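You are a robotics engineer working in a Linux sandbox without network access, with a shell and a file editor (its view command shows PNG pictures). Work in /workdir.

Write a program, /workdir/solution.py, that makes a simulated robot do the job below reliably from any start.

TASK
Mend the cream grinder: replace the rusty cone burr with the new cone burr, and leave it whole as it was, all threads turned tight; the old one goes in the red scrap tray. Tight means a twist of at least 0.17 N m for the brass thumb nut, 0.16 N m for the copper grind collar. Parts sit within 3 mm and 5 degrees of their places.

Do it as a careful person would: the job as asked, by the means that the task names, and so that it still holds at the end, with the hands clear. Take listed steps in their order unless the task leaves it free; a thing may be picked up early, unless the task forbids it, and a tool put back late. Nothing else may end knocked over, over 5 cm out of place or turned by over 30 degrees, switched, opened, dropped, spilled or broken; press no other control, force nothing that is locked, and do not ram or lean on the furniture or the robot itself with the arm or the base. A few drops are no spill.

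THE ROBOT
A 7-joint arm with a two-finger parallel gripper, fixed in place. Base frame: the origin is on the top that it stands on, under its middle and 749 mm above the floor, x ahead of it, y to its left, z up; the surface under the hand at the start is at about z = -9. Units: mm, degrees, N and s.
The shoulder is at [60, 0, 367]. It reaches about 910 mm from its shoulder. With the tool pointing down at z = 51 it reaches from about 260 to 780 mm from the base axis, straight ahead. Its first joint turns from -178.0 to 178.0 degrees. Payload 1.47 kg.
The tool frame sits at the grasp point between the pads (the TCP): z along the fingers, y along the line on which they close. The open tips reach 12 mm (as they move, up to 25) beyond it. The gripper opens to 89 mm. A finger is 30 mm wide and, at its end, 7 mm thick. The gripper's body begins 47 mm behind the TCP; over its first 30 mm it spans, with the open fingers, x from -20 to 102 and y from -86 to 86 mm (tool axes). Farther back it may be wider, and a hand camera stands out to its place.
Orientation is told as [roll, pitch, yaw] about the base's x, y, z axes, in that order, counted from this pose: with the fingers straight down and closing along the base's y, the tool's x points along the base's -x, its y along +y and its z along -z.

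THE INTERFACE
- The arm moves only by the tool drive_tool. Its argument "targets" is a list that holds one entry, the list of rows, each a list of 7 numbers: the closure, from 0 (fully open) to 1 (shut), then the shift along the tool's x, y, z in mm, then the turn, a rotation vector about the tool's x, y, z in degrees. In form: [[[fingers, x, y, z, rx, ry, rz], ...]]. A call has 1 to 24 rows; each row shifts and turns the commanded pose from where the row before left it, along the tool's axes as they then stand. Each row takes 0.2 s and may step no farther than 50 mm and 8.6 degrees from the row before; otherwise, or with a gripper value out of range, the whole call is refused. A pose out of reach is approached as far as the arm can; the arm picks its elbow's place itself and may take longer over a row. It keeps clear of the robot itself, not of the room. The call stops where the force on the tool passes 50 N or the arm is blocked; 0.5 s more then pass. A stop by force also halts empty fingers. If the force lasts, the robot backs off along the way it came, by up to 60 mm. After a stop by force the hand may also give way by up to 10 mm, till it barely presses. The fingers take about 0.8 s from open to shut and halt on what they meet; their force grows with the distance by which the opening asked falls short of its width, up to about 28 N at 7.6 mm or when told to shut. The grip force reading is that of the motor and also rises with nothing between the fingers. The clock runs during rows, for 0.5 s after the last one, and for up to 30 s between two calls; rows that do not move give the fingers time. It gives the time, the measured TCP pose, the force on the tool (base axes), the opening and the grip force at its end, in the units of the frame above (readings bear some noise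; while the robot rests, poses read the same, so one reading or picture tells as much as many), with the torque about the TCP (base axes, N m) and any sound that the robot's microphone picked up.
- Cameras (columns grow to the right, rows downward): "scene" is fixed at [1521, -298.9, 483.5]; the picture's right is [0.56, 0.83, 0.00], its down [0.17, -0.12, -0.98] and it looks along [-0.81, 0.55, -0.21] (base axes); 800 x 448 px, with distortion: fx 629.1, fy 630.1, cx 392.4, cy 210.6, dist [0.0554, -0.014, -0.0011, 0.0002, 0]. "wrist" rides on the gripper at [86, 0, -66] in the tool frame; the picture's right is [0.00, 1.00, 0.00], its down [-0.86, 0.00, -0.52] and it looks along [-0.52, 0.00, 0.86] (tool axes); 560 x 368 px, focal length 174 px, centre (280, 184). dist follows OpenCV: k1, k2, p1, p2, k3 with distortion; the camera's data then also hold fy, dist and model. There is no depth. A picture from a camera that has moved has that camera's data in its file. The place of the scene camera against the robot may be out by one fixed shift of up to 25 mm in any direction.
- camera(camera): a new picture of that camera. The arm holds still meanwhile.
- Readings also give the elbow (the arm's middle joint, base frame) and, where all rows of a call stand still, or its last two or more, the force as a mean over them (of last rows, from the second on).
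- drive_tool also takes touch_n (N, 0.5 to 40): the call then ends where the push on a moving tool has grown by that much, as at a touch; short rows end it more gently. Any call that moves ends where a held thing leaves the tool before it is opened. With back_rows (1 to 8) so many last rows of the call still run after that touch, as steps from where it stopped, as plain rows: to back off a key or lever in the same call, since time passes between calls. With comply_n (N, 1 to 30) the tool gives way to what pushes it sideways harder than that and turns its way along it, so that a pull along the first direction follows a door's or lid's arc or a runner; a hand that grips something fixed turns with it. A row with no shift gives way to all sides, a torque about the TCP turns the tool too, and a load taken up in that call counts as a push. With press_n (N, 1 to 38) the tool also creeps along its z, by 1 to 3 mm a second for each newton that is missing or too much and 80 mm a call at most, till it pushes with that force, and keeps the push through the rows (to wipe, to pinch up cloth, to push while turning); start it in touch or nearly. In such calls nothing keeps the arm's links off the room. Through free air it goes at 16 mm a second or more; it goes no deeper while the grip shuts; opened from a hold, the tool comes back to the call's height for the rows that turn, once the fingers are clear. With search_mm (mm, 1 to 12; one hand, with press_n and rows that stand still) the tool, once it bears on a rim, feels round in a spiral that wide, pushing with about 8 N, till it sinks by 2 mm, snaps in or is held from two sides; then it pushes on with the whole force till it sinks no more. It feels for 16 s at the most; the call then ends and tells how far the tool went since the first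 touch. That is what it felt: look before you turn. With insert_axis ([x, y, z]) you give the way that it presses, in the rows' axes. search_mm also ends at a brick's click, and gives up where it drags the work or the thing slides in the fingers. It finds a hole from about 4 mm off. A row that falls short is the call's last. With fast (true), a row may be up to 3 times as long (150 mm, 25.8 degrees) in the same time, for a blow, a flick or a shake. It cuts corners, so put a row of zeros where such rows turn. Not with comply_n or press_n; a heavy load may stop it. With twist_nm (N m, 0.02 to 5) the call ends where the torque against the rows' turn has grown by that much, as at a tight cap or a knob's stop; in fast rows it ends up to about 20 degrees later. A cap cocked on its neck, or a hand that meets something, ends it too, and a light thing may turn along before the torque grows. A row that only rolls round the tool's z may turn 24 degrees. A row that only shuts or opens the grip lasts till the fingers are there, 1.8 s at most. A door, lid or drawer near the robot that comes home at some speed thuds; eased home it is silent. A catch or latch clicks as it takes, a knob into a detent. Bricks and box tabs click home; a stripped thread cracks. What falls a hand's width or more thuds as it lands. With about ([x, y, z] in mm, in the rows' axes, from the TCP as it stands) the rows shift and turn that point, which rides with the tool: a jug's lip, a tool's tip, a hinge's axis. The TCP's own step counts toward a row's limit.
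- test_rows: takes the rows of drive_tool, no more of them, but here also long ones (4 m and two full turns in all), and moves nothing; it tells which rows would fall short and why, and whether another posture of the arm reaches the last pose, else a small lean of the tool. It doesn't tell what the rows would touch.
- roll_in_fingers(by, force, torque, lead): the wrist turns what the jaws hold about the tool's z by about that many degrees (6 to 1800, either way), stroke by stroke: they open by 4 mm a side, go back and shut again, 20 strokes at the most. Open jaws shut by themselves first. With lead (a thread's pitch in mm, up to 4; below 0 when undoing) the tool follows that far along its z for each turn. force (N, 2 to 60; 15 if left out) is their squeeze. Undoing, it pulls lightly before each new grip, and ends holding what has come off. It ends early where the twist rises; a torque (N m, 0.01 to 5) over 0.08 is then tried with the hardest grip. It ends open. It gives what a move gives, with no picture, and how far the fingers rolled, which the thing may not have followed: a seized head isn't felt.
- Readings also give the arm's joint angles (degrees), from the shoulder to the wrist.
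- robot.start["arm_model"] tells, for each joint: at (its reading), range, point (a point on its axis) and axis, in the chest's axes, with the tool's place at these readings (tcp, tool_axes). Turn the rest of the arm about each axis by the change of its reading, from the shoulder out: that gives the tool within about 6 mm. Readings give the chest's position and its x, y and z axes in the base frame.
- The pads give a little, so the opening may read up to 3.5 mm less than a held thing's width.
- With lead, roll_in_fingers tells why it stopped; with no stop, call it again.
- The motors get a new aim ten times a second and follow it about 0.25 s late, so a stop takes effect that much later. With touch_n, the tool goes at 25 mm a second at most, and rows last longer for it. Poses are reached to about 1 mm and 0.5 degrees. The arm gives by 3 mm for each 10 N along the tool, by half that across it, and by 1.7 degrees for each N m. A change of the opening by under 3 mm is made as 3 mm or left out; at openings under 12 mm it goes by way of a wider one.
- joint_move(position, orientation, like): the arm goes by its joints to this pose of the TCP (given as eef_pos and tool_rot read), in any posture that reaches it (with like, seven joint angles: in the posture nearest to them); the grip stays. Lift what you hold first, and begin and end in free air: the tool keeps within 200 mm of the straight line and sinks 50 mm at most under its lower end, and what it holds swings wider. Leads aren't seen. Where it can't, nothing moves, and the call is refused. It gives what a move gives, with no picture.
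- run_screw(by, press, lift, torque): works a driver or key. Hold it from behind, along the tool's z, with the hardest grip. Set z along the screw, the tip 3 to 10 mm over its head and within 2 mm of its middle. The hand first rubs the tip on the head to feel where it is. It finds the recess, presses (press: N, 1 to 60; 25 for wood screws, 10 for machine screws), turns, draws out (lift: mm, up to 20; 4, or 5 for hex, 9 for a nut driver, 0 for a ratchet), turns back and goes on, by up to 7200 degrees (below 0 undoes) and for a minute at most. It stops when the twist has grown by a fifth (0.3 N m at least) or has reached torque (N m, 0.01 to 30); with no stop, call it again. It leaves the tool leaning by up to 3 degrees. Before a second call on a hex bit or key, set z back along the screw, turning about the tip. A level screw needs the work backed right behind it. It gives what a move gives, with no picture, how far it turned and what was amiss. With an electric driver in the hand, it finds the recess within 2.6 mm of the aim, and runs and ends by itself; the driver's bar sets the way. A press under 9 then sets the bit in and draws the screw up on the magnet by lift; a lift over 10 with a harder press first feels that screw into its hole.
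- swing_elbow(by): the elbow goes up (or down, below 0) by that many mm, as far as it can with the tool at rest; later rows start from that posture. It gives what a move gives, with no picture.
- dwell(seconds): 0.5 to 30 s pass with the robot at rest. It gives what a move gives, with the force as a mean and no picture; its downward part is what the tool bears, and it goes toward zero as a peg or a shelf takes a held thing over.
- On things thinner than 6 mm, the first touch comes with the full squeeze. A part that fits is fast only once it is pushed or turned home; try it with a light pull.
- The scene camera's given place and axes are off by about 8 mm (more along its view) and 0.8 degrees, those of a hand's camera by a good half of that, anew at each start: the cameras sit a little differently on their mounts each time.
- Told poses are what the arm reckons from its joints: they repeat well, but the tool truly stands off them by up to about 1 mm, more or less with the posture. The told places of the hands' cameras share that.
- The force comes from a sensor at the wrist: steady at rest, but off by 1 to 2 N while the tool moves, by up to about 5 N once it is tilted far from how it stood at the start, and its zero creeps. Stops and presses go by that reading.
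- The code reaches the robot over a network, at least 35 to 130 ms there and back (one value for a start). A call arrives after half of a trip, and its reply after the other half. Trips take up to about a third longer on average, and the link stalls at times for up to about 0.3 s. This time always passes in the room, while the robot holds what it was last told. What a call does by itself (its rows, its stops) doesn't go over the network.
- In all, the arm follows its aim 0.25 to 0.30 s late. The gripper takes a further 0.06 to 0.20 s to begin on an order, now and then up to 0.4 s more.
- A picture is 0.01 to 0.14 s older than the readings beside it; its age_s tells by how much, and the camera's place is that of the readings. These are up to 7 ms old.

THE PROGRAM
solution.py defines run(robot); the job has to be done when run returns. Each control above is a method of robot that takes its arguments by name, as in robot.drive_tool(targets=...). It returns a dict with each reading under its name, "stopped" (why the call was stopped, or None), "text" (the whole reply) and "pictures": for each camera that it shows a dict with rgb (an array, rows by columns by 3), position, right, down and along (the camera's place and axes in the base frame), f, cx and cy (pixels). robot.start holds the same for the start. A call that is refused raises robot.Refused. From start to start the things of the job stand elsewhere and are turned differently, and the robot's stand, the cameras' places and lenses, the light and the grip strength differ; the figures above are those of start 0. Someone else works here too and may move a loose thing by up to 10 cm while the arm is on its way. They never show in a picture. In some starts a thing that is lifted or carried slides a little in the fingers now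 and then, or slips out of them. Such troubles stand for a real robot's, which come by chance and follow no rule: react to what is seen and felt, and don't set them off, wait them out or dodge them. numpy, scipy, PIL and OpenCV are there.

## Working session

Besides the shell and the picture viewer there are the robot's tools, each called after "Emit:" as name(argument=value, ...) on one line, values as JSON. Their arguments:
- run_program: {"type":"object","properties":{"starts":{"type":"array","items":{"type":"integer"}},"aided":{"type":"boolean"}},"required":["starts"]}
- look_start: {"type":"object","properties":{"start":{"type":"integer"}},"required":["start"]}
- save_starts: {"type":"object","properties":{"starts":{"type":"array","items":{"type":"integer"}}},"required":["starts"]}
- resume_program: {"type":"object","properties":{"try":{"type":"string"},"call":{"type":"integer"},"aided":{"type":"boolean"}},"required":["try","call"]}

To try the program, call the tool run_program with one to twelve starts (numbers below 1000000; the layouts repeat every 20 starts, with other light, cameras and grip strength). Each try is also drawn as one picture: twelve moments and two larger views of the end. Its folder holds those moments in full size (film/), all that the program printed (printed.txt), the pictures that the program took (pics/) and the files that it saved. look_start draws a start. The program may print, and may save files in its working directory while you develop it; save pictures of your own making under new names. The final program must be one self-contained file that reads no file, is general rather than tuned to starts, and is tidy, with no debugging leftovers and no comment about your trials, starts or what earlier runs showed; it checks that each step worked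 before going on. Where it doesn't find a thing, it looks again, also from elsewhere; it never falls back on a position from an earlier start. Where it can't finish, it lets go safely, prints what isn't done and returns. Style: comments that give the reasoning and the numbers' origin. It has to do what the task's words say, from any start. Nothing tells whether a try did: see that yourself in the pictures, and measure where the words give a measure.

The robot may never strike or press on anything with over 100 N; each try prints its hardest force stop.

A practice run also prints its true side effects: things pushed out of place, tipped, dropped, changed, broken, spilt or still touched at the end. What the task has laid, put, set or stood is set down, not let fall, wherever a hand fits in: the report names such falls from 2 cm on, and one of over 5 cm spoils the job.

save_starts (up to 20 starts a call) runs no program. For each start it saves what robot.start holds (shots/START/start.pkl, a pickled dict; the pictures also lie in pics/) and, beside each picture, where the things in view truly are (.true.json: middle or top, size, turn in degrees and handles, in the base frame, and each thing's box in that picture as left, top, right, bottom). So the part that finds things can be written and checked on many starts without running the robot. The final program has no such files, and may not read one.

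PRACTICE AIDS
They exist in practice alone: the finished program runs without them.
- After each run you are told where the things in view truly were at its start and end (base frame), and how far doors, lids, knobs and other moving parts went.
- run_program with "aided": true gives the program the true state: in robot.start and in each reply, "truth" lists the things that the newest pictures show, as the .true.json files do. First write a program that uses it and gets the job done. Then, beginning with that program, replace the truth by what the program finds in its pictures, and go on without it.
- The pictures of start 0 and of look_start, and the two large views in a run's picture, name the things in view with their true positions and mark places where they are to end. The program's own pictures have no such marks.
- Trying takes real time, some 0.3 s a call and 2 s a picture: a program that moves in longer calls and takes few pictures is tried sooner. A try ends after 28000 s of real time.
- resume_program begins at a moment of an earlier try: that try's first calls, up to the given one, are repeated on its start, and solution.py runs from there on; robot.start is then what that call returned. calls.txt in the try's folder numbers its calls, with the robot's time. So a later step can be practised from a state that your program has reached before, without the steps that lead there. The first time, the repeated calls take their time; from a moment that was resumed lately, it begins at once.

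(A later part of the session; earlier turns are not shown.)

```bash
cd /workdir; sed -n 620,1130p solution.py
```

```text
        self.profiles = [np.array(profile, float) for profile in profiles]
        self.rims = np.array(rims, float)
        self.corners = np.vstack(self.profiles)
        self.radius, self.height = self.corners.max(0)
        self.solid = np.zeros((int(self.height / self.CELL) + 5, int(self.radius / self.CELL) + 3), np.uint8)
        for profile in self.profiles:
            cv2.fillPoly(self.solid, [np.rint(profile / self.CELL + [0, 2]).astype(np.int32)], 1)
        self.solid = cv2.erode(self.solid, np.ones((3, 3), np.uint8))

    def contains(self, points):
        """Which of these points, given in the shape's own frame, lie inside its body."""
        rows = np.rint(points[..., 2] / self.CELL + 2).astype(int).clip(0, self.solid.shape[0] - 1)
        columns = np.rint(np.hypot(points[..., 0], points[..., 1]) / self.CELL).astype(int)
        return self.solid[rows, columns.clip(0, self.solid.shape[1] - 1)] > 0

    def hides(self, pose, points, eye):
        rays = points[:, None] + unit(eye - points)[:, None] * np.arange(0.7, 70, 0.9)[:, None]
        return self.contains((rays - pose.foot) @ pose.frame()).any(1)

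    def outline(self, pose, eye, spacing=1.2, around=(), flutes=False):
        """Points and tangents of the edges that show from `eye`, past the (shape, pose) pairs `around`."""
        frame = pose.frame()
        local_eye = (eye - pose.foot) @ frame
        points, tangents = [], []
        for radius, height in self.rims:
            angles = np.linspace(0, 360, max(int(2 * np.pi * radius / spacing), 16), endpoint=False)
            points.append(radius * compass(angles) + height * UP)
            tangents.append(compass(angles + 90))
        for profile in self.profiles:
            # Profiles run up their outer side, and only that has a silhouette.
            for (r0, h0), (r1, h1) in zip(profile, profile[1:]):
                slope = (r1 - r0) / max(h1 - h0, 1e-6)
                cosine = (r0 + slope * (local_eye[2] - h0)) / max(np.hypot(*local_eye[:2]), 1e-6)
                if h1 - h0 < 3 or abs(cosine) > 0.9:
                    continue
                rises = np.arange(spacing / 2, h1 - h0, spacing)[:, None]
                # Flutes show as streaks anywhere between the two silhouettes.
                for side in np.linspace(-1, 1, 7 if flutes else 2):
                    out = compass(bearing(local_eye) + side * np.degrees(np.arccos(cosine)))
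                    points.append((r0 + slope * rises) * out + (h0 + rises) * UP)
                    tangents.append(np.tile(unit(slope * out + UP), (len(rises), 1)))
        points, tangents = np.vstack(points), np.vstack(tangents)
        # Points crowd where an edge runs toward the eye, so they are thinned out there.
        lengths = np.linalg.norm(np.cross(tangents, unit(points - local_eye)), axis=1)
        kept = np.diff(np.floor(np.cumsum(lengths)), prepend=-1) > 0
        points, tangents = pose.foot + points[kept] @ frame.T, tangents[kept] @ frame.T
        hidden = np.any([shape.hides(place, points, eye) for shape, place in ((self, pose), *around)], 0)
        return points[~hidden], tangents[~hidden]

    def shows_through(self, pose, views, shape, place):
        """How well those edges of another shape show (0 to 1) that this one should be hiding."""
        found = []
        for view in views:
            points, tangents = shape.outline(place, view.eye)
            hidden = self.hides(pose, points, view.eye) & view.sees(points)
            found += view.follows(points, tangents)[hidden].tolist()
        return max(sum(found), 0) / max(len(found), 20)

    def resting(self, spot, tilt, yaw):
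        """The pose in which it rests at this tilt with its middle over a spot."""
        sine, cosine = np.sin(np.radians(tilt)), np.cos(np.radians(tilt))
        axis = sine * compass(yaw) + cosine * UP
        lift = ((self.corners - [0, self.height / 2]) @ [sine, -cosine]).max()
        return Pose(spot + lift * UP - self.height / 2 * axis, axis)

    def surface(self, pose):
        """Points on the rims of the whole profile, which span the part's hull."""
        rings = self.corners[:, :1, None] * compass(np.arange(0, 360, 20)) + self.corners[:, 1:, None] * UP
        return pose.foot + rings.reshape(-1, 3) @ pose.frame().T

    def agreement(self, pose, views, shifts=np.zeros((1, 3)), blur=0.0, around=()):
        """How well the pictures' edges follow the outline (0 to 1), for each shift of the pose."""
        total, count = np.zeros(len(shifts)), np.zeros(len(shifts))
        expected = 0
        for view in views:
            points, tangents = self.outline(pose, view.eye, 1.2 + 1.5 * blur, around, self.fluted)
            nx, ny = view.edge_places(points, tangents)[1].T
            field = cv2.GaussianBlur(view.directions, (0, 0), blur) if blur else view.directions
            field = np.dstack([field * view.open[..., None], view.open])
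            found = sample(field, view.project(points + shifts[:, None]))
            total += found[..., 0] @ (nx * nx - ny * ny) + found[..., 1] @ (2 * nx * ny)
            count += found[..., 2].sum(1)
            expected += len(points)
        # Streaks cover only some of a fluted surface, so less is asked of it.
        return (1.5 if self.fluted else 1) * total / np.maximum(count, 0.6 * expected + 1)

    def matches(self, pose, view, reach, around=()):
        """Outline points paired with the edges found near them: (points, normals, pixels, weights)."""
        points, tangents = self.outline(pose, view.eye, around=around)
        seen = view.sees(points)
        if not seen.any():
            return points[seen], np.zeros((0, 2)), np.zeros((0, 2)), np.zeros(0)
        pixels, normals = view.edge_places(points[seen], tangents[seen])
        return (points[seen], normals, *view.nearest_edges(pixels, normals, reach))

    def refine(self, pose, views, shifts, turns=(), around=(), reaches=(2.5, 2, 1.5, 1.25)):
        """Fit the pose to the edges. It may change by about the given shift and turn vectors."""
        shifts, turns = np.reshape(shifts, (-1, 3)), np.reshape(turns, (-1, 3))
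        start, middle = pose, pose.at(self.height / 2)

        def motion(amounts):
            turn = rot(amounts[len(shifts):] @ turns)
            return middle + amounts[:len(shifts)] @ shifts - turn @ middle, turn

        amounts = np.zeros(len(shifts) + len(turns))
        for reach in reaches:
            shift, turn = motion(amounts)
            pairs = [self.matches(start.carried_by(shift, turn), view, reach, around) for view in views]
            pairs = [((points - shift) @ turn, *rest) for points, *rest in pairs]

            def errors(trial):
                shift, turn = motion(trial)
                return np.concatenate([trial] + [edge_errors(view, points @ turn.T + shift, *rest, reach)
                                                 for view, (points, *rest) in zip(views, pairs)])

            amounts = least_squares(errors, amounts, max_nfev=12).x
        return start.carried_by(*motion(amounts))


def stacked(pieces):
    """One shape made of (shape, rise) pieces on a common axis."""
    return Shape([profile + [0, rise] for shape, rise in pieces for profile in shape.profiles],
                 np.vstack([shape.rims + [0, rise] for shape, rise in pieces]))


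def edge_errors(view, points, normals, pixels, weights, reach):
    """Distances of points from their edges, flattened so that wrong pairs count little."""
    scale = reach / 3.5
    gaps = ((view.project(points) - pixels) * normals).sum(1) / scale
    return np.sign(gaps) * scale * np.sqrt(weights * np.log1p(gaps ** 2))


def calibrate(shape, pose, height_error, views):
    """How the hand camera sits on its mount, from views of one upright part from all sides.

    Each view on its own puts the part a little elsewhere; the right mount makes them agree.
    """
    found = []
    for view in views:
        across = np.arange(-26, 26.1, 1.3)
        towards = [view.axes[:, 0], view.axes[:, 1], unit(pose.foot - view.eye)]
        shifts = lattice(across, across, np.arange(-20, 21, 4)) @ towards
        shift = shifts[shape.agreement(pose, [view], shifts, blur=1.0).argmax()]
        found.append(Pose.upright(pose.foot + shift))
    guess = np.r_[np.zeros(6), pose.foot]
    spread = np.array([4, 4, 6, 0.5, 0.5, 0.5, 99, 99, height_error])  # mount as the robot's notes give it
    best = guess
    for reaches in ((2.5, 1.5), (1.5,), (1.25,)):
        found = [shape.refine(each, [view], 2 * np.eye(3), reaches=reaches) for view, each in zip(views, found)]
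        pairs = [shape.matches(each, view, 1.25) for view, each in zip(views, found)]

        def errors(trial):
            parts = [3 * (trial - guess) / spread]
            for view, each, (points, *rest) in zip(views, found, pairs):
                view.remount(trial[:6])
                parts.append(edge_errors(view, points - each.foot + trial[6:], *rest, 6))
            return np.concatenate(parts)

        best = least_squares(errors, best).x
        for view in views:
            view.remount(best[:6])
        found = [Pose.upright(best[6:])] * len(views)
    return best[:6], found[0]


# ---------------------------------------------------------------- the parts and the table

@dataclass
class Colour:
    """Ranges of hue, saturation and brightness, taken against the grey of the table.

    Dividing by the table's colour removes the camera's cast and the light's strength.
    """
    hue: tuple = (-180, 180)
    saturation: tuple = (0, 1)
    brightness: tuple = (0, 99)

    def fits(self, rgb, grey):
        hsv = cv2.cvtColor((rgb / grey).astype(np.float32).reshape(-1, 1, 3), cv2.COLOR_RGB2HSV)
        hsv[..., 0] = wrap(hsv[..., 0])
        low, high = np.transpose([self.hue, self.saturation, self.brightness])
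        return ((hsv >= low) & (hsv <= high)).all(-1).reshape(rgb.shape[:-1]).astype(np.float32)


TABLE_GREY = Colour(saturation=(0, 0.16), brightness=(0.55, 1.4))  # from shadow to sheen


@dataclass(eq=False)
class Part:
    name: str
    shape: Shape
    colour: Colour
    seat: float   # height of its foot over the table when it is in the grinder
    width: float  # where the fingers take it
    tips: float   # height of the fingertips over its foot when they do
    steady: float = 30.0      # a tilt from which it safely drops back onto its foot
    lying: tuple = (90, 180)  # tilts at which it comes to rest if it falls over
    perches: tuple = ()       # heights at which it may ride on parts that have come down with it
    squash: float = 0.0       # how far it is squeezed, if it is too soft for the full grip
    pitch: float = 0.0        # of its thread, if it has one,
    thread: float = 0.0       # the length of that thread,
    tight: float = 0.0        # and the twist that the task asks for
    pieces: tuple = ()        # the loose parts that it is piled up from, if any
    slant: float = 0.0        # how far from the vertical the fingers come at it

    @property
    def gape(self):
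        """The opening with which the fingers pass over it."""
        return min(self.width + 24, FULL_OPENING)

    def grip(self, pose, heading):
        """The tool's pose, as (p, axes), when the fingers hold the part standing upright at `pose`."""
        axes = hand(heading) @ rot(EY * self.slant)
        # Of slanted pads only the upper corners pass the axis; the rest stays off the parts above and below.
        tips = pose.foot + self.tips * UP - 4 * at_height(axes[:, 2], 0)
        return tips - tip_reach(self.width - 2) * axes[:, 2], axes

    @cached_property
    def holds(self):
        """Ways for it to sit between the pads, as (cost, slant, pose in the tool's frame, width)."""
        shape, found = self.shape, []
        widest = shape.corners[shape.corners[:, 0] > shape.radius - 0.1, 1].mean()
        usual = (self.tips + shape.height) / 2 + 1
        for extra, height, width in ((0, usual, self.width), (40, widest, 2 * shape.radius)):
            tip = tip_reach(width)
            pad = lattice(np.linspace(-15, 15, 11), [width / 2 + 1.5], tip - np.arange(0, 40, 3))
            for slant in range(-180, 180, 5):
                axis = rot(EY * slant) @ -UP
                for off_middle, depth in ((0, 12), (0, 6), (5, 6), (-5, 6), (9.5, 5.5), (-9.5, 5.5)):
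                    pose = Pose([off_middle, 0, tip - depth] - height * axis, axis)
                    if not shape.contains((pad - pose.foot) @ pose.frame()).any():  # nothing wider is in the way
                        found.append((extra + abs(off_middle) - depth, slant, pose, width))
        return found


BURR_FORM = ([[(4.2, 0), (15, 0), (15, 3), (10, 19), (10, 30), (4.2, 30)]],
             [(15, 0), (10.2, 30), (4.3, 30), (4.2, 0)])
LID = Part("bellows lid",
           Shape([[(0, 0), (21, 0), (21, 6.6), (29, 6.6), (29, 13), (27.1, 16), (9, 16), (9, 27), (7.5, 29), (0, 29)]],
                 [(21, 0), (29, 6.6), (29, 13), (27.1, 16), (9, 27)]),
           Colour((20, 115), (0.07, 0.55), (0.8, 9)), seat=240, width=18, tips=18, steady=55,
           lying=(90, 144), perches=(35, 72))
BELLOWS = Part("bellows",
               Shape([[(21.8, 0), (25.3, 0), (25.3, 8), (29, 8), (29, 42), (21.8, 42)]],
                     [(21.8, 0), (25.3, 0), (29, 8), (29, 42), (21.8, 42)]),
               Colour(brightness=(0, 0.5)), seat=205, width=58, tips=21, perches=(37,), squash=5)
HOPPER = Part("dosing hopper",
              Shape([[(14.5, 0), (18, 0), (18, 9), (23.5, 9), (29, 20), (29, 45), (25.6, 45), (25.6, 23), (14.5, 10)]],
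                    [(14.5, 0), (18, 0), (23.5, 9), (29, 45), (25.6, 45), (25.6, 23), (14.5, 10)]),
              Colour(saturation=(0, 0.4), brightness=(0.42, 99)), seat=168, width=58, tips=22, steady=20,
              lying=(52, 71, 90, 180))
COLLAR = Part("copper grind collar",
              Shape([[(26, 0), (29.3, 0), (29.3, 33), (28.7, 34), (20.4, 34), (19, 32), (19, 23), (26, 23)]],
                    [(26, 0), (29.3, 0), (28.7, 34), (20.4, 34), (19.1, 31.7)]),
              Colour((5, 42), (0.42, 1)), seat=143, width=59, tips=12, steady=40, pitch=2, thread=6, tight=0.16)
RING = Part("ring burr",
            Shape([[(17, 0), (21.5, 0), (21.5, 22), (13.5, 22), (13.5, 14)]],
                  [(17, 0), (21.5, 0), (21.5, 22), (13.5, 22)]),
            Colour(saturation=(0, 0.6), brightness=(0, 0.68)), seat=144, width=43, tips=11.5, steady=40)
NUT = Part("brass thumb nut",
           Shape([[(3.3, 0), (11.7, 0), (11.7, 12.4), (3.3, 12.9)]],
                 [(3.3, 0), (11.7, 0.3), (11.6, 12.4), (3.3, 12.9)]),
           Colour((30, 75), (0.25, 1)), seat=172, width=23.5, tips=2, steady=40, lying=(90,),
           pitch=1, thread=6.2, tight=0.17)
RUSTY = Part("rusty cone burr", Shape(*BURR_FORM), Colour((5, 42), (0.42, 1), (0, 1.1)),
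             seat=142, width=20, tips=19, lying=(100, 180))
NEW = Part("new cone burr", Shape(*BURR_FORM, fluted=True), Colour(brightness=(0.45, 99)),
           seat=142, width=20, tips=19, lying=(100, 180))
# The soft bellows is best left alone, so it rides on the hopper together with its lid. The pile is
# too tall to be reached over; at a slant of 50 degrees the lid stays 5 mm clear of the hand's body.
PILE = Part("hopper with its bellows and lid",
            stacked([(piece.shape, piece.seat - HOPPER.seat) for piece in (HOPPER, BELLOWS, LID)]), Colour(),
            seat=168, width=58, tips=18, lying=(), pieces=(HOPPER, BELLOWS, LID), slant=50)
COVERING = (NUT, RING, COLLAR, PILE)  # what goes on after the cone burr, in order
RANK = {RUSTY: 0, NEW: 0, NUT: 1, RING: 2, COLLAR: 3, PILE: 4, HOPPER: 4, BELLOWS: 5, LID: 6}

# What stays on the grinder's top plate: the threaded neck, and the shaft on its hub.
NECK = Shape([[(16.8, 0), (26, 0), (26, 9.4), (25.6, 10), (23, 10), (23, 2), (16.8, 2)],
              [(0, 0), (4, 0), (4, 29), (3, 30), (3, 40), (0, 40)]],
             [(12.1, 0), (16.8, 2), (23, 10), (25.6, 10), (3, 39.6)])
PLATE_TOP, NECK_FOOT, NECK_TOP = 140.0, 142.0, 152.0  # heights on the grinder, over the table
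TAB_TOP, TAB_OUT = 7.0, 4.5  # how far the ring burr's tabs reach over its foot, and out from its side
TRAY_SIZE, TRAY_RIM, TRAY_FLOOR = (140, 110), 25.0, 4.0
CARD_SIZE, CARD_TOP = (100, 80), 12.0
BASE_SIZE, BASE_AHEAD = (116, 162), 19.0  # the grinder's base, whose middle is ahead of the axis
RED = Colour((-15, 15), (0.55, 1), (0.5, 9))


def rectangle(size, height, middle=(0, 0)):
    """A level panel: its middle and its two half sides."""
    return np.array([(*middle, height), (size[0] / 2, 0, 0), (0, size[1] / 2, 0)], float)


# The leaflet is a sheet, 420 mm wide and 265 mm high, that leans back from its lower edge.
LEAFLET_PANEL = np.array([(0, 76, 136), (210, 0, 0), (0, 76, 129)], float)

# Colour, panel, first step of the search, and the least score that counts as found.
PANELS = {"tray": (RED, rectangle(TRAY_SIZE, TRAY_RIM), 12, 0.55),
          "card": (Colour((24, 48), (0.35, 0.72), (0.8, 9)), rectangle(CARD_SIZE, CARD_TOP), 12, 0.55),
          "leaflet": (Colour(saturation=(0, 0.33), brightness=(1.25, 9)), LEAFLET_PANEL, 24, 0.4)}


def table_colour(views):
    """The table's grey: the commonest light colour under a high camera, whatever cast the camera has."""
    below = lattice(np.arange(-360, 361, 12), np.arange(-360, 361, 12), [0])
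    spots = [at_height(view.eye, 0) + below for view in views]
    rgb = np.vstack([view.colours(points[view.sees(points)]) for view, points in zip(views, spots)]) + 1
    casts = np.rint(100 * np.log(rgb[:, ::2] / rgb[:, 1:2])).astype(int).clip(-99, 99) + 99  # red and blue over green
    counts = np.zeros((199, 199))
    np.add.at(counts, tuple(casts.T), rgb.min(1) ** 2)  # the floor is darker than the table
    common = ndimage.gaussian_filter(counts, 4)[tuple(casts.T)]
    return np.median(rgb[(common > 0.5 * common.max()) & (rgb.max(1) > 75)], 0)


def colour_share(part, pose, views, grey):
    """How much of what should be the part shows its colour."""
    rims = part.shape.surface(pose)
    points = rims + 0.25 * (pose.at(part.shape.height / 2) - rims)
    rgb = np.vstack([view.colours(points)[view.sees(points)] for view in views])
    return float(part.colour.fits(rgb, grey).mean()) if len(rgb) else 0.0


def is_whole(part, pose, views, grey):
    """A pile has much the same outline without its lid, so the lid has to show by its colour."""
    return not part.pieces or colour_share(LID, Pose(pose.at(LID.seat - part.seat), pose.axis), views, grey) > 0.3


def promising(part, views, spots, near):
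    """Those spots at which every view that shows them has enough edges for the part to be there."""
    middles = spots + part.shape.height / 2 * UP
    seen = np.array([view.sees(middles) for view in views])
    busy = np.array([sample(view.busyness(part.shape.radius, near), view.project(middles)) for view in views])
    return spots[seen.any(0) & ((busy > 0.05) | ~seen).all(0)]


def search_part(part, views, grey, spots, tilts=(0,), around=()):
    """Poses in which the part may rest on one of `spots`, best first, as (score, pose)."""
    shape, guesses = part.shape, []
    tiles = np.unique(np.floor(spots / [50, 50, 25]), axis=0, return_inverse=True)[1].ravel()
    for tile in np.unique(tiles):  # within a tile the outline is much the same
        members = spots[tiles == tile]
        centre = members.mean(0)
        for tilt in tilts:
            for yaw in np.linspace(0, 360, int(20 * np.sin(np.radians(tilt))) + 1, endpoint=False):
                pose = shape.resting(centre, tilt, yaw)
                scores = shape.agreement(pose, views, members - centre, 1.0, around)
                pose = Pose(pose.foot + members[scores.argmax()] - centre, pose.axis)
                guesses.append((scores.max() * min(1, 0.3 + colour_share(part, pose, views, grey)), pose))
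    chosen, found = [], []
    for _, pose in sorted(guesses, key=lambda guess: -guess[0]):
        if len(chosen) < 12 and sum(level_distance(pose.foot, other.foot) < 30 for other in chosen) < 4:
            chosen.append(pose)
    for pose in chosen:
        pose = shape.refine(pose, views, np.diag([3, 3, 1.5]), 5 * pose.frame().T[:2], around, (3, 2, 1.5))
        score = shape.agreement(pose, views, around=around)[0] * min(1, 0.4 + colour_share(part, pose, views, grey))
        # The grinder has circles of its own that fit the outline, but a part that is there would cover some.
        found.append((score - 0.8 * sum(shape.shows_through(pose, views, *other) for other in around), pose))
    return sorted(found, key=lambda result: -result[0])


def place_panel(views, maps, panel, spots, margin, half_turn=False):
    """Where a rectangle is that `maps` mark inside its border but not outside: (score, origin, yaw)."""
    ticks = np.linspace(-0.85, 0.85, 6)
    border = np.vstack([lattice(ticks, [-1, 1]), lattice([-1, 1], ticks)])
    fields = [np.dstack([marks * view.open, view.open]) for view, marks in zip(views, maps)]

    def marked(origins, yaw, outset):
        points = panel[0] + border @ (panel[1:] + outset * unit(panel[1:]))
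        points = origins[:, None] + points @ rot(UP * yaw).T
        total = sum(sample(field, view.project(points)) for view, field in zip(views, fields)).sum(1)
        return total[:, 0] / np.maximum(total[:, 1], 0.7 * len(border))

    yaws, turn = np.arange(0, 180 if half_turn else 360, 10.0), 10.0
    for _ in range(4):
        scores = np.array([marked(spots, yaw, -margin) - marked(spots, yaw, margin) for yaw in yaws])
        rows, columns = np.nonzero(scores > scores.max() - 0.01)
        middle = len(rows) // 2
        score, origin, yaw = scores.max(), spots[columns[middle]], yaws[rows[middle]]
        steps = np.linspace(-1, 1, 7)
        if len(spots) > 1:
            spots = origin + margin * lattice(steps, steps, [0])
        yaws, turn, margin = yaw + turn * steps, turn / 2, max(margin / 2, 4)
    return score, origin, yaw


class Bench:
    """What is where: the table, the things on it, the grinder and its parts."""

    CELL = 6.0

    def __init__(self, views, axis):
        self.z = axis[2]  # of the table's top
        self.grey = table_colour(views)
        self.axis = axis  # where the grinder's axis meets the table
        self.yaw = self.grinder_yaw(views)
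        self.fitted = dict.fromkeys((RUSTY, *COVERING), 0.0)  # part: how far it stands over its seat
        self.loose = {}   # part: pose, for those that lie about
        self.lost = {}    # part: where it last was, for those that have to be looked for
        self.spent = []   # places at which setting a part down has failed
        self.panels = {}  # name: (origin, yaw), for tray, card and leaflet
        ticks = np.arange(-700, 701, self.CELL)
        self.cells = (axis + lattice(ticks, ticks, [0])).reshape(len(ticks), len(ticks), 3)
        self.views = []
        self.take_in(views)

    def grinder_yaw(self, views):
        not_table = [1 - TABLE_GREY.fits(view.rgb, self.grey) for view in views]
        return place_panel(views, not_table, rectangle(BASE_SIZE, 8, (0, -BASE_AHEAD)), self.axis[None], 10)[2]

    def refine_yaw(self, view):
        """The straight edges of the top plate give the grinder's turn to half a degree."""
        yaws = self.yaw + np.arange(-25, 25, 0.25)
        outward = compass(yaws[:, None] + np.arange(0, 360, 90))[:, None, :, None]
        along = np.cross(UP, outward)
        edges = outward * np.arange(41, 52, 0.3)[:, None, None, None] + along * np.linspace(-40, 40, 27)[:, None]
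        scores = view.follows(self.axis + PLATE_TOP * UP + edges, along).mean(-1).max(1).mean(1)
        if scores.max() > 0.5:
            self.yaw = yaws[scores.argmax()]

    def find_panel(self, name, views):
        """Note where the tray, the card or the leaflet is. False if these views do not show it."""
        colour, panel, margin, least = PANELS[name]
        maps = [ndimage.grey_closing(colour.fits(view.rgb, self.grey), 7) for view in views]  # fills in print
        stride = int(margin / self.CELL)
        spots = self.cells[::stride, ::stride].reshape(-1, 3)
        spots = spots[sum(sample(marks, view.project(spots)) for view, marks in zip(views, maps)) > 0.5]
        if len(spots) < 2:
            return False
        score, origin, yaw = place_panel(views, maps, panel, spots, margin, name != "leaflet")
        if score > least:
            self.panels[name] = origin, yaw
        return score > least

    def take_in(self, views):
        """Map the bare table, and look for the panels that are still missing."""
        self.views += views
        bare = sum(view.sees(self.cells) * TABLE_GREY.fits(view.colours(self.cells), self.grey)
                   for view in self.views)
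        patches = ndimage.label(ndimage.binary_opening(bare > 0))[0]
        self.bare = patches == np.bincount(patches[patches > 0]).argmax()
        outline = cv2.convexHull(np.argwhere(self.bare)[:, ::-1].astype(np.int32))
        self.table_top = cv2.fillConvexPoly(np.zeros(self.bare.shape, np.uint8), outline, 1) > 0
        for name in PANELS:
            if name not in self.panels:
                self.find_panel(name, self.views)

    def leaflet_points(self):
        origin, yaw = self.panels["leaflet"]
        points = LEAFLET_PANEL[0] + lattice(*[np.linspace(-1, 1, 15)] * 2) @ LEAFLET_PANEL[1:]
        return origin + points @ rot(UP * yaw).T

    def lookup(self, grid, x, y):
        first = self.cells[0, 0]
        return sample(grid.astype(np.float32), np.stack([y - first[1], x - first[0]], -1) / self.CELL)

    def seat(self, part):
        return Pose.upright(self.axis + part.seat * UP)

    def may_be_fitted(self, part):
        """Whether all that belongs under a part is on the grinder, or is lost along with it."""
        return sum(RANK[other] < RANK[part] for other in (*self.fitted, *self.lost)) == RANK[part] >= len(self.fitted)

    def lose(self, part, near):
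        self.forget(part)
        self.lost[part] = near

    def forget(self, part):
        for record in (self.fitted, self.loose, self.lost):
            record.pop(part, None)

    def note(self, part, pose):
        """Record where a part has been seen, which may be back on the grinder."""
        self.forget(part)
        rise = part.shape.surface(pose)[:, 2].max() - self.seat(part).at(part.shape.height)[2]
        if level_distance(pose.foot, self.axis) < 3 and pose.tilt < 5 and -3 < rise < part.thread + 3:
            self.fitted[part] = float(np.clip(rise, 0, part.thread))
            for other in [other for other in self.lost if other in PILE.pieces and RANK[other] < RANK[part]]:
                self.note(other, self.seat(other))  # nothing else could be holding it up
        else:
            self.loose[part] = pose

    def stack(self):
        """The neck and the parts that are now on it, as one shape standing on the top plate."""
        pieces = [(part.shape, part.seat + rise - NECK_FOOT) for part, rise in self.fitted.items()]
        return stacked([(NECK, 0), *pieces]), Pose.upright(self.axis + NECK_FOOT * UP)

    def stack_top(self):
        return self.z + NECK_FOOT + self.stack()[0].height

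    def body_points(self):
        return self.axis + lattice([-45, 45], [-45, 45], [25, PLATE_TOP]) @ rot(UP * self.yaw).T

    def base_corners(self, height):
        signs = np.array([(1, 1, 1), (1, 1, -1), (1, -1, -1), (1, -1, 1)])
        return self.axis + signs @ rectangle(BASE_SIZE, height, (0, -BASE_AHEAD)) @ rot(UP * self.yaw).T

    def known_heights(self, without=None):
        """A height map of the things whose shape and place are known."""
        heights, z = HeightMap(self.z), self.z
        heights.add_box((0, 40), 0, (280, 340), 105)  # the robot's own plate,
        heights.add_post(SHOULDER, 70, 430)           # its column
        heights.add_post((-100, 170), 45, 2000)       # and its mast
        heights.add_box(self.axis - BASE_AHEAD * compass(self.yaw + 90), self.yaw, BASE_SIZE, z + 14)
        heights.add_box(self.axis - 30 * compass(self.yaw + 90), self.yaw, (36, 90), z + 125)  # the spout
        heights.add_box(self.axis, self.yaw, (98, 98), z + PLATE_TOP)
        heights.add_post(self.axis, NECK.radius, z + NECK_TOP)
        heights.add_post(self.axis, 3, z + NECK_FOOT + NECK.height)
        for part, rise in self.fitted.items():
            if part is not without:
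                radius = part.shape.radius if part is LID else part.width / 2
                heights.add_post(self.axis, radius, z + part.seat + rise + part.shape.height)
```

```bash
cd /workdir; sed -n 1130,1650p solution.py
```

```text
                heights.add_post(self.axis, radius, z + part.seat + rise + part.shape.height)
        if "tray" in self.panels:
            u, v = heights.local(*self.panels["tray"])
            outside = np.maximum(abs(u) - TRAY_SIZE[0] / 2, abs(v) - TRAY_SIZE[1] / 2)
            heights.add(outside < 3, z + np.where(outside > -10, TRAY_RIM, TRAY_FLOOR))
        if "card" in self.panels:
            heights.add_box(*self.panels["card"], CARD_SIZE, z + CARD_TOP)
            heights.add_post(self.panels["card"][0], 5, z + 2 * CARD_TOP)  # its peg
        if "leaflet" in self.panels:
            u, v = heights.local(*self.panels["leaflet"])
            heights.add((abs(u) < 212) & (abs(v - 97) < 99), z + np.minimum(267, 10 + 1.7 * v))
        for part, pose in self.loose.items():
            if part is not without:
                points, middle = part.shape.surface(pose), pose.at(part.shape.height / 2)
                heights.add_post(middle, level_distance(points, middle).max(), points[:, 2].max())
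        return heights

    def clutter(self, heights):
        """The cells of a height map where something unknown, such as cloth, covers the table."""
        known = ndimage.binary_dilation(heights.top > self.z + 1, iterations=4)
        covered = (self.lookup(self.table_top & ~self.bare, heights.x, heights.y) > 0.5) & ~known
        return cv2.morphologyEx(covered.astype(np.uint8), cv2.MORPH_OPEN, np.ones((15, 15), np.uint8)) > 0

    def heights(self, without=None):
        """A height map of all that the arm has to keep clear of, with safe guesses for the unknown."""
        heights = self.known_heights(without)
        clutter = ndimage.binary_dilation(self.clutter(heights), iterations=3)
        if without in self.loose:  # round a part that lies there, the fingers feel their way
            clutter &= np.hypot(*heights.local(self.loose[without].foot, 0)) > without.shape.radius + 55
        heights.add(clutter, self.z + 70)
        off_table = self.lookup(self.table_top, heights.x, heights.y) < 0.5
        beyond = cv2.distanceTransform(off_table.astype(np.uint8), cv2.DIST_L2, 5) * heights.CELL
        heights.add(beyond > 45, self.z + 200)   # a counter may stand beside the table,
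        heights.add(beyond > 170, self.z + 900)  # and anything at all on that
        for part, near in self.lost.items():
            piled = RANK[part] >= RANK[PILE]
            if piled:  # the pieces may still stand on one another there
                heights.add_post(near, PILE.shape.radius, min(near[2], self.z + PILE.shape.height))
            if piled or level_distance(near, self.axis) < 120:  # it may be perched on the grinder
                heights.add_post(self.axis, 55, max(self.stack_top(), self.z + part.seat) + part.shape.height + 20)
        return heights

    def supports(self, near, radius):
        """Spots about a point on which a part may rest, and those from which it may lean on a step."""
        heights = self.known_heights()
        steps = np.arange(-radius, radius + 0.1, 3.0)
        spots = at_height(near, 0) + lattice(steps, steps, [0])
        spots = spots[self.lookup(self.table_top, *spots.T[:2]) > 0.5]
        highest, lowest, step = (heights.lookup(grid, spots)[:, None] for grid in (
            heights.widened(4), ndimage.minimum_filter(heights.top, 7), heights.widened(28)))
        on_cloth = spots[heights.lookup(self.clutter(heights), spots)]
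        leaning = (spots + lowest * UP)[(step - lowest > 4).ravel()]
        cushioned = [on_cloth + (self.z + depth) * UP for depth in (12, 24)]
        return np.vstack([spots + highest * UP, leaning, *cushioned]), leaning

    def free_spots(self, room, elbow_room, spread, near, without=None):
        """Bare places within `spread` of the middle of the arm's reach, nearest first.

        They are `room` from anything at all, and `elbow_room` from what is tall.
        """
        heights = self.heights(without)
        tops = heights.lookup(heights.top, self.cells) - self.z
        good = ndimage.distance_transform_edt(self.bare & (tops < 1)) * self.CELL > room
        good &= ndimage.distance_transform_edt(tops < 80) * self.CELL > elbow_room
        good &= abs(level_distance(self.cells, SHOULDER) - 470) < spread
        for spot in self.spent:
            good &= level_distance(self.cells, spot) > 60
        spots, spaced = self.cells[good], []
        while len(spots):
            past_mast = np.maximum((spots - SHOULDER) @ compass(MAST_SIDE + 90), 0) * (spots[:, 1] > 0)
            spaced.append(spots[(level_distance(spots, near) + 10 * past_mast).argmin()])
            spots = spots[level_distance(spots, spaced[-1]) > 50]
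        return spaced


# ---------------------------------------------------------------- looking and getting about

# Least agreement of outline and picture that counts as seeing a thing. The real
# thing scores 0.45 to 0.9, chance edges seldom as much as 0.3.
GRINDER_SCORE, PART_SCORE = 0.33, 0.32


class Lookout:
    """Carries the hand camera about and keeps the picture of the bench up to date."""

    OVERHEAD = 395.0  # a height for the TCP that clears everything on the table

    def __init__(self, robot):
        self.robot, self.arm = robot, Arm(robot)
        self.mount = np.zeros(6)
        self.bench = None
        self.held, self.in_hand = None, None  # the part in the fingers and its pose in the tool's frame
        self.grip_width = 0.0

    def look(self):
        return View(self.robot.camera(camera="wrist")["pictures"]["wrist"], self.mount, self.arm)

    def hull(self, opening):
        """Points on the hand and its load, with the fingers anywhere on their way to this opening."""
        if self.held:
            return np.vstack([hand_points(self.arm.opening), self.held.shape.surface(self.in_hand)])
        return np.vstack([hand_points(each) for each in set(np.linspace(self.arm.opening, opening, 3).round())])

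    def planner(self, without=None, slack=4):
        return Planner(self.arm, self.bench.heights(without), slack)

    def held_pose(self):
        return self.in_hand.carried_by(self.arm.p, self.arm.axes)

    def check_hold(self):
        """If the fingers have lost their part, note where, and say so."""
        arm, part = self.arm, self.held
        thud, arm.thud = arm.thud, False
        if not part or part in self.bench.lost:
            return
        # As a pile falls, the fingers may catch one of its upper pieces, and then only the sound tells.
        if "left the tool" in arm.stopped or arm.opening < self.grip_width - 7 or part.pieces and thud:
            self.bench.lose(part, arm.p)
            if not part.pieces:
                self.held = None
            raise Trouble(f"the {part.name} slipped out of the fingers")

    def follow(self, way, brush=None):
        """Go along a planned way, raising the elbow before the pose with the index `brush`. True on arrival."""
        arm, pace = self.arm, 20 if self.held else ROW_SHIFT  # slowly with a part, lest it be flung if it slips
        if brush is None or arm.through(way[:brush], pace) and arm.raise_elbow():
            arm.through(way[brush:], pace, rest=1)
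        self.check_hold()
        arrived = arm.is_at(*way[-1]) and not arm.stopped
        arm.settle()
        if "force" in arm.stopped:
            raise Trouble("the hand met something on its way")
        return arrived

    def right_elbow(self, goal, goal_axes):
        """Bring the arm into its plain posture for a pose, high up on that side of the robot.

        Moves by rows let the elbow wander off sideways, most of all on long ways and as the hand leans over.
        """
        arm, planner = self.arm, self.planner()
        # For places past the mast the elbow has to lag behind, as it does when the hand comes from further off.
        toward = MAST_SIDE - abs(azimuth(goal) - MAST_SIDE)
        p = at_height(SHOULDER + 400 * compass(toward), self.OVERHEAD)
        way = planner.route(p, hand(toward - np.clip(arm.wound, -110, 110)), self.hull(arm.opening))
        if way:
            self.follow(way)
            if arm.p[2] > self.OVERHEAD - 20:
                with suppress(Trouble):  # the present posture may still do
                    arm.swing_to(p, goal_axes if planner.reaches(p, goal_axes) else hand(toward))

    def travel(self, poses, opening=FULL_OPENING, margin=8.0, onward=()):
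        """Go to the first of these poses that has a clear way; empty fingers go to `opening`. False if none has.

        The arm has to arrive in a posture from which it can go on through the poses `onward`.
        """
        arm, planner, hull = self.arm, self.planner(), self.hull(opening)
        berth = 22 if self.held else 14  # a carried part may slide down the fingers
        may_swing = not (self.held and self.held.pieces)  # a pile would not stay upright
        tries = 4  # the arm halts by itself short of its own mast, which is not foreseen here

        def way_to(p, axes):
            way = planner.route(p, axes, hull, berth)
            return way if way and arm.can_follow([*way, *onward]) else None

        for p, axes in poses:
            if not (tries and planner.allows(p, axes, hull, margin)):
                continue
            awkward = (abs(arm.q[2]) > 55 or abs(azimuth(p) - azimuth(arm.p)) > 50
                       or angle_between(axes[:, 2], arm.axes[:, 2]) > 40 or "blocked" in arm.stopped)
            way = None if may_swing and awkward and not self.held else way_to(p, axes)
            if may_swing and not way:
                self.right_elbow(p, axes)
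                may_swing, way = False, way_to(p, axes)
            if way:
                if not self.held:
                    arm.set_opening(opening)
                if self.follow(way, planner.first_brush([*way, *onward])):
                    return True
                tries -= 1
        return False

    def look_at(self, point, distance, side):
        """A view of a point from about `distance` beyond the TCP, with the camera on that side of it."""
        choices = [(further + 1.5 * abs(lean) + 0.7 * abs(aside), further, aside, lean)
                   for further in (0, 30, 60, 100, 150) for aside in (0, -20, 20, -45, 45)
                   for lean in (0, 12, 24, 36, -12, -24) if abs(side + aside) <= 140]
        heights, poses = self.bench.known_heights(), []
        for _, further, aside, lean in sorted(choices):
            axes = hand(azimuth(point) + side + aside, outward_lean(point, lean))
            p = point - axes @ [15, 0, distance + further]
            sight_line = np.linspace(point, p + axes @ CAMERA, 20)[5:]
            if (sight_line[:, 2] > heights.lookup(heights.top, sight_line)).all():
                poses.append((p, axes))
        return self.look() if self.travel(poses, margin=15) else None

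    def look_round(self, point, distance):
        """Views of a point from three sides."""
        sides = np.array([-115, 0, 115]) * (1 if self.arm.wound > 0 else -1)
        return [view for view in (self.look_at(point, distance, side) for side in sides) if view]

    def spot_lid(self, views):
        """The likeliest place of the grinder's lid in uncalibrated views, as (score, pose)."""
        grey = table_colour(views)
        spots = lattice(np.arange(-700, 820, 4), np.arange(-760, 760, 4), [LID.seat - 5])
        spots = spots[abs(level_distance(spots, SHOULDER) - 480) < 260]
        found = [(0.0, None)]
        for view in views:
            tan = view.sees(spots + 16 * UP) & (LID.colour.fits(view.colours(spots + 16 * UP), grey) > 0)
            found += search_part(LID, [view], grey, spots[tan])[:1]
        return max(found, key=lambda result: result[0])

    def turn_overhead(self, point):
        """Three views from high over a point, which between them show the whole table."""
        side = -120 if self.arm.q[6] > 0 else 120
        self.arm.swing_to(at_height(point, self.OVERHEAD), hand(azimuth(point) + side))
        views = [self.look()]
        for _ in range(2):
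            self.arm.roll(side, rest=1)
            views.append(self.look())
        return views

    def find_grinder(self):
        """Get above the grinder. The rough pose of its lid, and the views from there."""
        score, lid = self.spot_lid([View(self.robot.start["pictures"]["wrist"], arm=self.arm)])
        vantages = [SHOULDER + 420 * compass(toward) for toward in (azimuth(self.arm.p), 20, -50, 90)]
        for _ in range(8):
            if score < 0.36 and not vantages:
                break
            above = lid.foot if score >= 0.36 else vantages.pop(0)
            views = self.turn_overhead(above)
            score, lid = self.spot_lid(views)
            if score > 0.55 and level_distance(lid.foot, above) < 50:
                return calibrate(LID.shape, lid, 6.0, views)[1], views
        raise Trouble("the grinder is nowhere to be seen")

    def survey(self):
        """Find the grinder, calibrate the hand camera on its lid, and map the table."""
        arm = self.arm
        lid, views = self.find_grinder()
        # The camera tells heights only roughly, so the shut fingers feel for the lid's knob.
        knob = lid.at(LID.shape.height + tip_reach(0))
        arm.set_opening(0)
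        arm.through([(at_height(knob, self.OVERHEAD), arm.aim_axes), (knob + 22 * UP, arm.aim_axes)], rest=5)
        if arm.move(knob - 25 * UP, pace=2, touch_n=2.5):
            raise Trouble("the grinder's lid is not where it was seen")
        lid = Pose.upright(at_height(lid.foot, arm.p[2] - tip_reach(0) - LID.shape.height))
        arm.move(arm.aim + 25 * UP)
        arm.set_opening(FULL_OPENING)
        way_round = -np.sign(arm.wound)
        for side, offset in ((120, (0, 0, 60)), (40, (30, 35, 65)), (-40, (70, -20, 65)), (-120, (0, 0, 60))):
            axes = hand(azimuth(lid.foot) + side * way_round)
            arm.move(lid.foot - axes @ offset, axes, rest=4)
            views.append(self.look())
        mount, lid = calibrate(LID.shape, lid, 0.05, views)
        if min(LID.shape.agreement(lid, [view])[0] for view in views) < 0.4:
            raise Trouble("the grinder moved while it was being measured")
        self.mount, self.bench = mount, Bench(views, lid.foot - LID.seat * UP)
        self.find_panels()

    def find_panels(self):
        """Look from high over each side of the grinder for the tray, the card and the leaflet."""
        bench = self.bench
        for toward in (0, 180, 90, -90):
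            if len(bench.panels) < len(PANELS):
                bench.take_in(self.look_round(bench.axis + 220 * compass(bench.yaw + toward), 300))
        if "tray" not in bench.panels:
            raise Trouble("the scrap tray is nowhere to be seen")

    def fit_upright(self, shape, pose, views, radius):
        """The best upright pose within `radius` of the given one, and its score."""
        step = max(1.0, radius / 45)
        steps = np.arange(-radius, radius + 0.1, step)
        shifts = lattice(steps, steps, [0])
        pose = Pose.upright(pose.foot + shifts[shape.agreement(pose, views, shifts, 0.4 + 0.3 * step).argmax()])
        pose = shape.refine(pose, views, [2 * EX, 2 * EY, 0.1 * UP], reaches=(1.5, 1.25))
        return pose, shape.agreement(pose, views)[0]

    def sight_grinder(self, view, slack=0.0):
        """Measure the grinder's axis afresh, if it is off by more than `slack`. False if it is not as expected."""
        bench = self.bench
        if self.held:
            view.mask(self.held.shape.surface(self.held_pose()))
        pose, score = self.fit_upright(*bench.stack(), [view], 5)
        if score < GRINDER_SCORE:
            return False
        # Single sightings scatter by half a millimetre, so small changes are averaged.
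        change = at_height(pose.foot, bench.z) - bench.axis
        if np.linalg.norm(change) > slack:
            bench.axis = bench.axis + change * (0.6 if np.linalg.norm(change) < 1.2 else 1)
            bench.refine_yaw(view)
        return True

    def follow_grinder(self):
        """Look for the grinder about its last place, since someone may have moved it."""
        bench = self.bench
        shape, pose = bench.stack()
        for radius in (135, 12):
            views = self.look_round(pose.at(shape.height), 110)
            pose, score = self.fit_upright(shape, pose, views, radius)
        if score < GRINDER_SCORE:
            raise Trouble("the grinder is not as it was left")
        bench.axis = at_height(pose.foot, bench.z)
        bench.yaw = bench.grinder_yaw(views)

    def resting_places(self, part, views, near, radius):
        """Scored poses of the part, on whatever it may rest on about a point, best first."""
        bench, found = self.bench, []
        for view in views:
            view.drop_long_edges(part.shape.height + 25, near)
            if "leaflet" in bench.panels:
                view.mask(bench.leaflet_points())
            for other, pose in bench.loose.items():
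                view.mask(other.shape.surface(pose))

        def search(spots, tilts, weight, around):
            results = search_part(part, views, bench.grey, spots, tilts, around)
            found.extend((weight * score, pose) for score, pose in results)

        # The fewer ways there are to rest somewhere, the fewer chance matches, and the more a match counts.
        if bench.may_be_fitted(part) and level_distance(near, bench.axis) < radius + 10:
            steps, top = np.arange(-12, 13, 2), max(bench.stack_top() - bench.z, part.seat + 9)
            search(bench.axis + lattice(steps, steps, np.arange(part.seat, top + 3, 3)), (0, 20), 1.2, [bench.stack()])
        resting, leaning = bench.supports(near, radius)
        riding = (resting + np.reshape(part.perches, (-1, 1, 1)) * UP).reshape(-1, 3)
        for low, high, around in ((PLATE_TOP - 1, NECK_TOP + 1, [bench.stack()]), (-1, 90, [])):  # on it, then round it
            for spots, tilts, weight in ((resting, (0, *part.lying), 1), (riding, (0,), 1), (leaning, (30, 60), 0.88)):
                spots = spots[(spots[:, 2] > bench.z + low) & (spots[:, 2] < bench.z + high)]
                search(promising(part, views, spots, near), tilts, weight, around)
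            for view in views:
                view.mask(bench.body_points())
                for height in (2, 12):  # the corners of the grinder's black base pass for a dark part on its side
                    view.drop_border(bench.base_corners(height))
        return sorted(found, key=lambda result: -result[0])

    def examine(self, part, near):
        """Look closely from three sides and note the part's pose. False if it is not there."""
        views = self.look_round(near, 55 + part.shape.radius)
        self.bench.lose(part, self.bench.lost.get(part, near))
        found = self.resting_places(part, views, near, 24) if len(views) > 1 else []
        if found and found[0][0] > PART_SCORE and is_whole(part, found[0][1], views, self.bench.grey):
            self.bench.note(part, found[0][1])
        return part not in self.bench.lost

    def find(self, part):
        """If a part is lost, search for it, first about where it last was and then all over the table."""
        bench, near, tried = self.bench, self.bench.lost.get(part), []
        if near is None:
            return
        if level_distance(near, bench.axis) < 30:
            with suppress(Trouble):  # the mishap may have shifted the grinder, or the part may hide it
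                self.follow_grinder()
            if self.examine(part, at_height(bench.axis, max(bench.stack_top(), bench.z + part.seat))):
                return
        places = at_height(near, bench.z) + 220 * lattice(range(-5, 6), range(-5, 6), [0])
        places = places[(bench.lookup(bench.table_top, *places.T[:2]) > 0.5)
                        & (abs(level_distance(places, SHOULDER) - 500) < 350)]
        places = sorted((place for place in places if abs(azimuth(place) - azimuth(bench.axis)) < 90),
                        key=lambda place: level_distance(place, near))
        for place in places[:1] if part.pieces else places:  # a pile does not get far in one piece
            over_plate = PLATE_TOP * (level_distance(place, bench.axis) < 70)
            views = self.look_round(place + over_plate * UP, 185 - over_plate / 2)
            for score, pose in self.resting_places(part, views, place, 150)[:6] if len(views) > 1 else []:
                middle = pose.at(part.shape.height / 2)
                if score > 0.75 * PART_SCORE and all(np.linalg.norm(middle - other) > 20 for other in tried):
                    tried.append(middle)
                    if self.examine(part, middle):
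                        return
        raise Trouble(f"the {part.name} is nowhere to be seen")


# ---------------------------------------------------------------- picking up and setting down

class Handler(Lookout):
    """Takes parts from above, sets them down, and stands up those that lie."""

    def __init__(self, robot):
        super().__init__(robot)
        self.tabs = 0.0  # the direction of the ring burr's two tabs, against the heading of the hand that holds it
        self.way_back = (0, 0)  # the sides from which the slanted hand parked the pile, and took it off

    def lower(self, goal, careful, force=3.0):
        """Go straight down to `goal`, the last `careful` mm slowly. False if something is met first.

        Friction leaves the arm a little beside its aim, and by much the same amount all the
        way down, so the miss at the end of the first stretch is made good in the second.
        """
        arm = self.arm
        free = arm.aim[2] < goal[2] + careful + 1 or arm.move(goal + careful * UP, pace=5, touch_n=force + 1)
        free = free and arm.move(goal + at_height(arm.aim - arm.p, 0), pace=1.6, touch_n=force)
        if "out of reach" in arm.stopped or "blocked" in arm.stopped:  # neither is a touch at the fingers
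            arm.move(arm.aim + 40 * UP, pace=10)
            raise OutOfReach("the arm does not get that far down")
        return free

    def shut_on(self, part, pose, width=None):
        """Grip a part that stands at `pose`, and make sure that it is what the fingers met."""
        arm, width = self.arm, width or part.width
        in_hand = pose.seen_from(arm.p, arm.axes)
        arm.fingers(width - part.squash if part.squash else 0)
        if not -4 < arm.opening + part.squash - width < 4 + 2 * TAB_OUT * (part is RING):
            self.let_go(min(width + 25, FULL_OPENING))
            raise Trouble(f"the fingers missed the {part.name}")
        # The pads centre the part between them and line it up with their faces.
        axis = unit(in_hand.axis * (EY if abs(in_hand.axis[1]) > 0.7 else 1 - EY))
        self.held, self.in_hand = part, Pose(in_hand.foot * (1 - EY) - width / 2 * axis * EY, axis)
        self.grip_width = width - part.squash

    def let_go(self, opening, rise=45.0):
        self.held = None
        self.arm.fingers(opening)
        self.arm.move(self.arm.aim + rise * UP, pace=20, rest=1)
        self.arm.settle()

    def sight_held(self, view):
        """How far the upright part has slid down in the fingers. None if the picture does not show it there."""
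        arm, part, pose = self.arm, self.held, self.held_pose()
        if part.squash:
            view = view.squashed(pose.foot, arm.axes[:, 1], (arm.opening + 1) / part.width)
        play = np.linspace(-1.5, 1.5, 7) if part.pieces else [0]  # of a pile only the loose lid shows
        shifts = lattice(play, play, np.arange(-22, 12, 0.25))
        scores = part.shape.agreement(pose, [view], shifts, blur=0.7)
        return -shifts[scores.argmax(), 2] if scores.max() > 0.7 * PART_SCORE else None

    def lift_clear(self):
        """Draw the held part straight up until it is clear of what stood under and in it."""
        arm, part = self.arm, self.held
        self.bench.forget(part)
        planner, pose, start = self.planner(), self.held_pose(), arm.aim
        depth = -planner.headroom(planner.roomy, np.vstack([part.shape.surface(pose), pose.foot]))
        arm.move(start + (np.clip(depth, 0, 45) + 25) * UP, pace=10)
        # Fingers that slide up a pile stay as far apart as they were, so only a picture tells.
        slide = self.sight_held(self.look()) if part.pieces else 0
        if slide is None or slide > 7:  # carried off like that, it would be dragged over
            self.lower(start, 70)
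            self.bench.lose(part, pose.at(part.shape.height))
            self.let_go(FULL_OPENING, part.shape.height)
            raise Trouble(f"the {part.name} slipped in the fingers")
        self.check_hold()
        arm.settle()

    def sides(self, part):
        """Headings of the hand to try for a part, counted from straight outward."""
        if not part.slant:
            return sorted(range(-135, 136, 15), key=abs)
        # A slanted hand works across the arm, where the wrist is well bent; loaded, it cannot change sides.
        # It goes back the way it came if it can, which leaves the pile turned as it was.
        before = self.way_back[bool(self.held)]
        sides = sorted((80, -80, 100, -100, 60, -60, 120, -120), key=lambda side: abs(side - before) > 10)
        return [side for side in sides if not self.held or side * self.arm.wound < 0]

    def grips(self, part, pose, sides):
        """Those grips on an upright part, with the hand turned to these sides, for which there is room."""
        planner, hull = self.planner(without=part), hand_points(part.gape)
        if level_distance(pose.foot, self.bench.axis) < 3:  # the map is too coarse for fingers inside the grinder
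            hull = hull[hull[:, 2] < -40]
        grips = [part.grip(pose, azimuth(pose.foot) + side) for side in sides]
        return [(p, axes) for p, axes in grips if planner.allows(p + UP, axes, hull)]  # heights are 1 mm in doubt

    def hover(self, part, pose, top, sides):
        """Go above a part with the fingers ready for it. False if it cannot be taken from above."""
        hull, grips = hand_points(part.gape), self.grips(part, pose, sides)
        return self.travel([(at_height(p, top + gap - (hull @ axes[2]).min()), axes)
                            for gap in (12, 75) for p, axes in grips], part.gape, margin=4)

    def tab_bearing(self, view, pose):
        """The direction of the ring burr's red tabs, or None if neither shows."""
        angles = np.arange(0, 360, 0.5)
        outward = compass(angles) @ rot(swing(UP, pose.axis)).T
        points = pose.at(TAB_TOP) + np.array([23, 24, 25])[:, None, None] * outward
        red = (RED.fits(view.colours(points), self.bench.grey) * view.sees(points)).mean(0)
        red *= outward @ unit(at_height(view.eye - pose.foot, 0)) > -0.2  # the ring hides its far side
        # A tab spans about 14 degrees; anything red that is wider is in the background.
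        merit = 2 * ndimage.uniform_filter1d(red, 28, mode="wrap") - 2 * ndimage.uniform_filter1d(red, 56, mode="wrap")
        if merit.max() < 0.3:
            return None
        offsets = wrap(angles - angles[merit.argmax()])
        return angles[merit.argmax()] + np.average(offsets, weights=red * (abs(offsets) < 14))

    def take_loose(self, part):
        """Take an upright part from above and on its axis. False if it is not there."""
        bench, tabs = self.bench, None
        for _ in range(6):
            pose = bench.loose[part]
            sides = self.sides(part) if tabs is None else wrap(tabs - azimuth(pose.foot), 180) + np.array([0, 30, -30])
            if not self.hover(part, pose, pose.foot[2] + part.shape.height, sides):
                self.shift(part)
                return False
            view = self.look()
            seen, score = self.fit_upright(part.shape, pose, [view], 14)
            if score < PART_SCORE:
                break
            bench.loose[part] = seen = Pose.upright(at_height(seen.foot, pose.foot[2]))
            if part is RING:  # its tabs have to stay clear of the pads and in the camera's view
                tabs = self.tab_bearing(view, seen)
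                if tabs is None or abs(wrap(tabs - self.arm.heading, 180)) > 35:
                    tabs = self.arm.heading + 90 if tabs is None else tabs
                    continue
                self.tabs = tabs - self.arm.heading  # once it is lifted, the red tray may show behind them
            if level_distance(seen.foot, pose.foot) < 5:
                self.grip(part, seen)
                return True
        bench.lose(part, pose.foot)
        return False

    def grip(self, part, pose):
        """From right above an upright part, go down and grip it."""
        if not self.lower(part.grip(pose, self.arm.heading)[0], 5, force=5):
            self.let_go(min(part.width + 30, FULL_OPENING))
            raise Trouble(f"the fingers met something on the way to the {part.name}")
        self.shut_on(part, pose)

    def placings(self, part, in_hand, spot, tilt=0.0, leeway=20.0):
        """Tool poses that set a held part on a spot at about this tilt, best first, as (p, axes)."""
        surface, found = part.shape.surface(in_hand), []
        for nod in range(-60, 61, 5):
            miss = abs(angle_between(hand(0) @ rot(EY * nod) @ in_hand.axis, UP) - tilt)
            for rank, side in enumerate(self.sides(part) if miss <= leeway + 1 else ()):
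                axes = hand(azimuth(spot) + side) @ rot(EY * nod)
                p = at_height(spot - axes @ in_hand.at(part.shape.height / 2), spot[2] - (surface @ axes[2]).min())
                # The hand leans best across the arm: with the fingers pointing outward, the wrist has to flip over.
                outward = max(axes[:, 2] @ compass(azimuth(spot)), 0)
```

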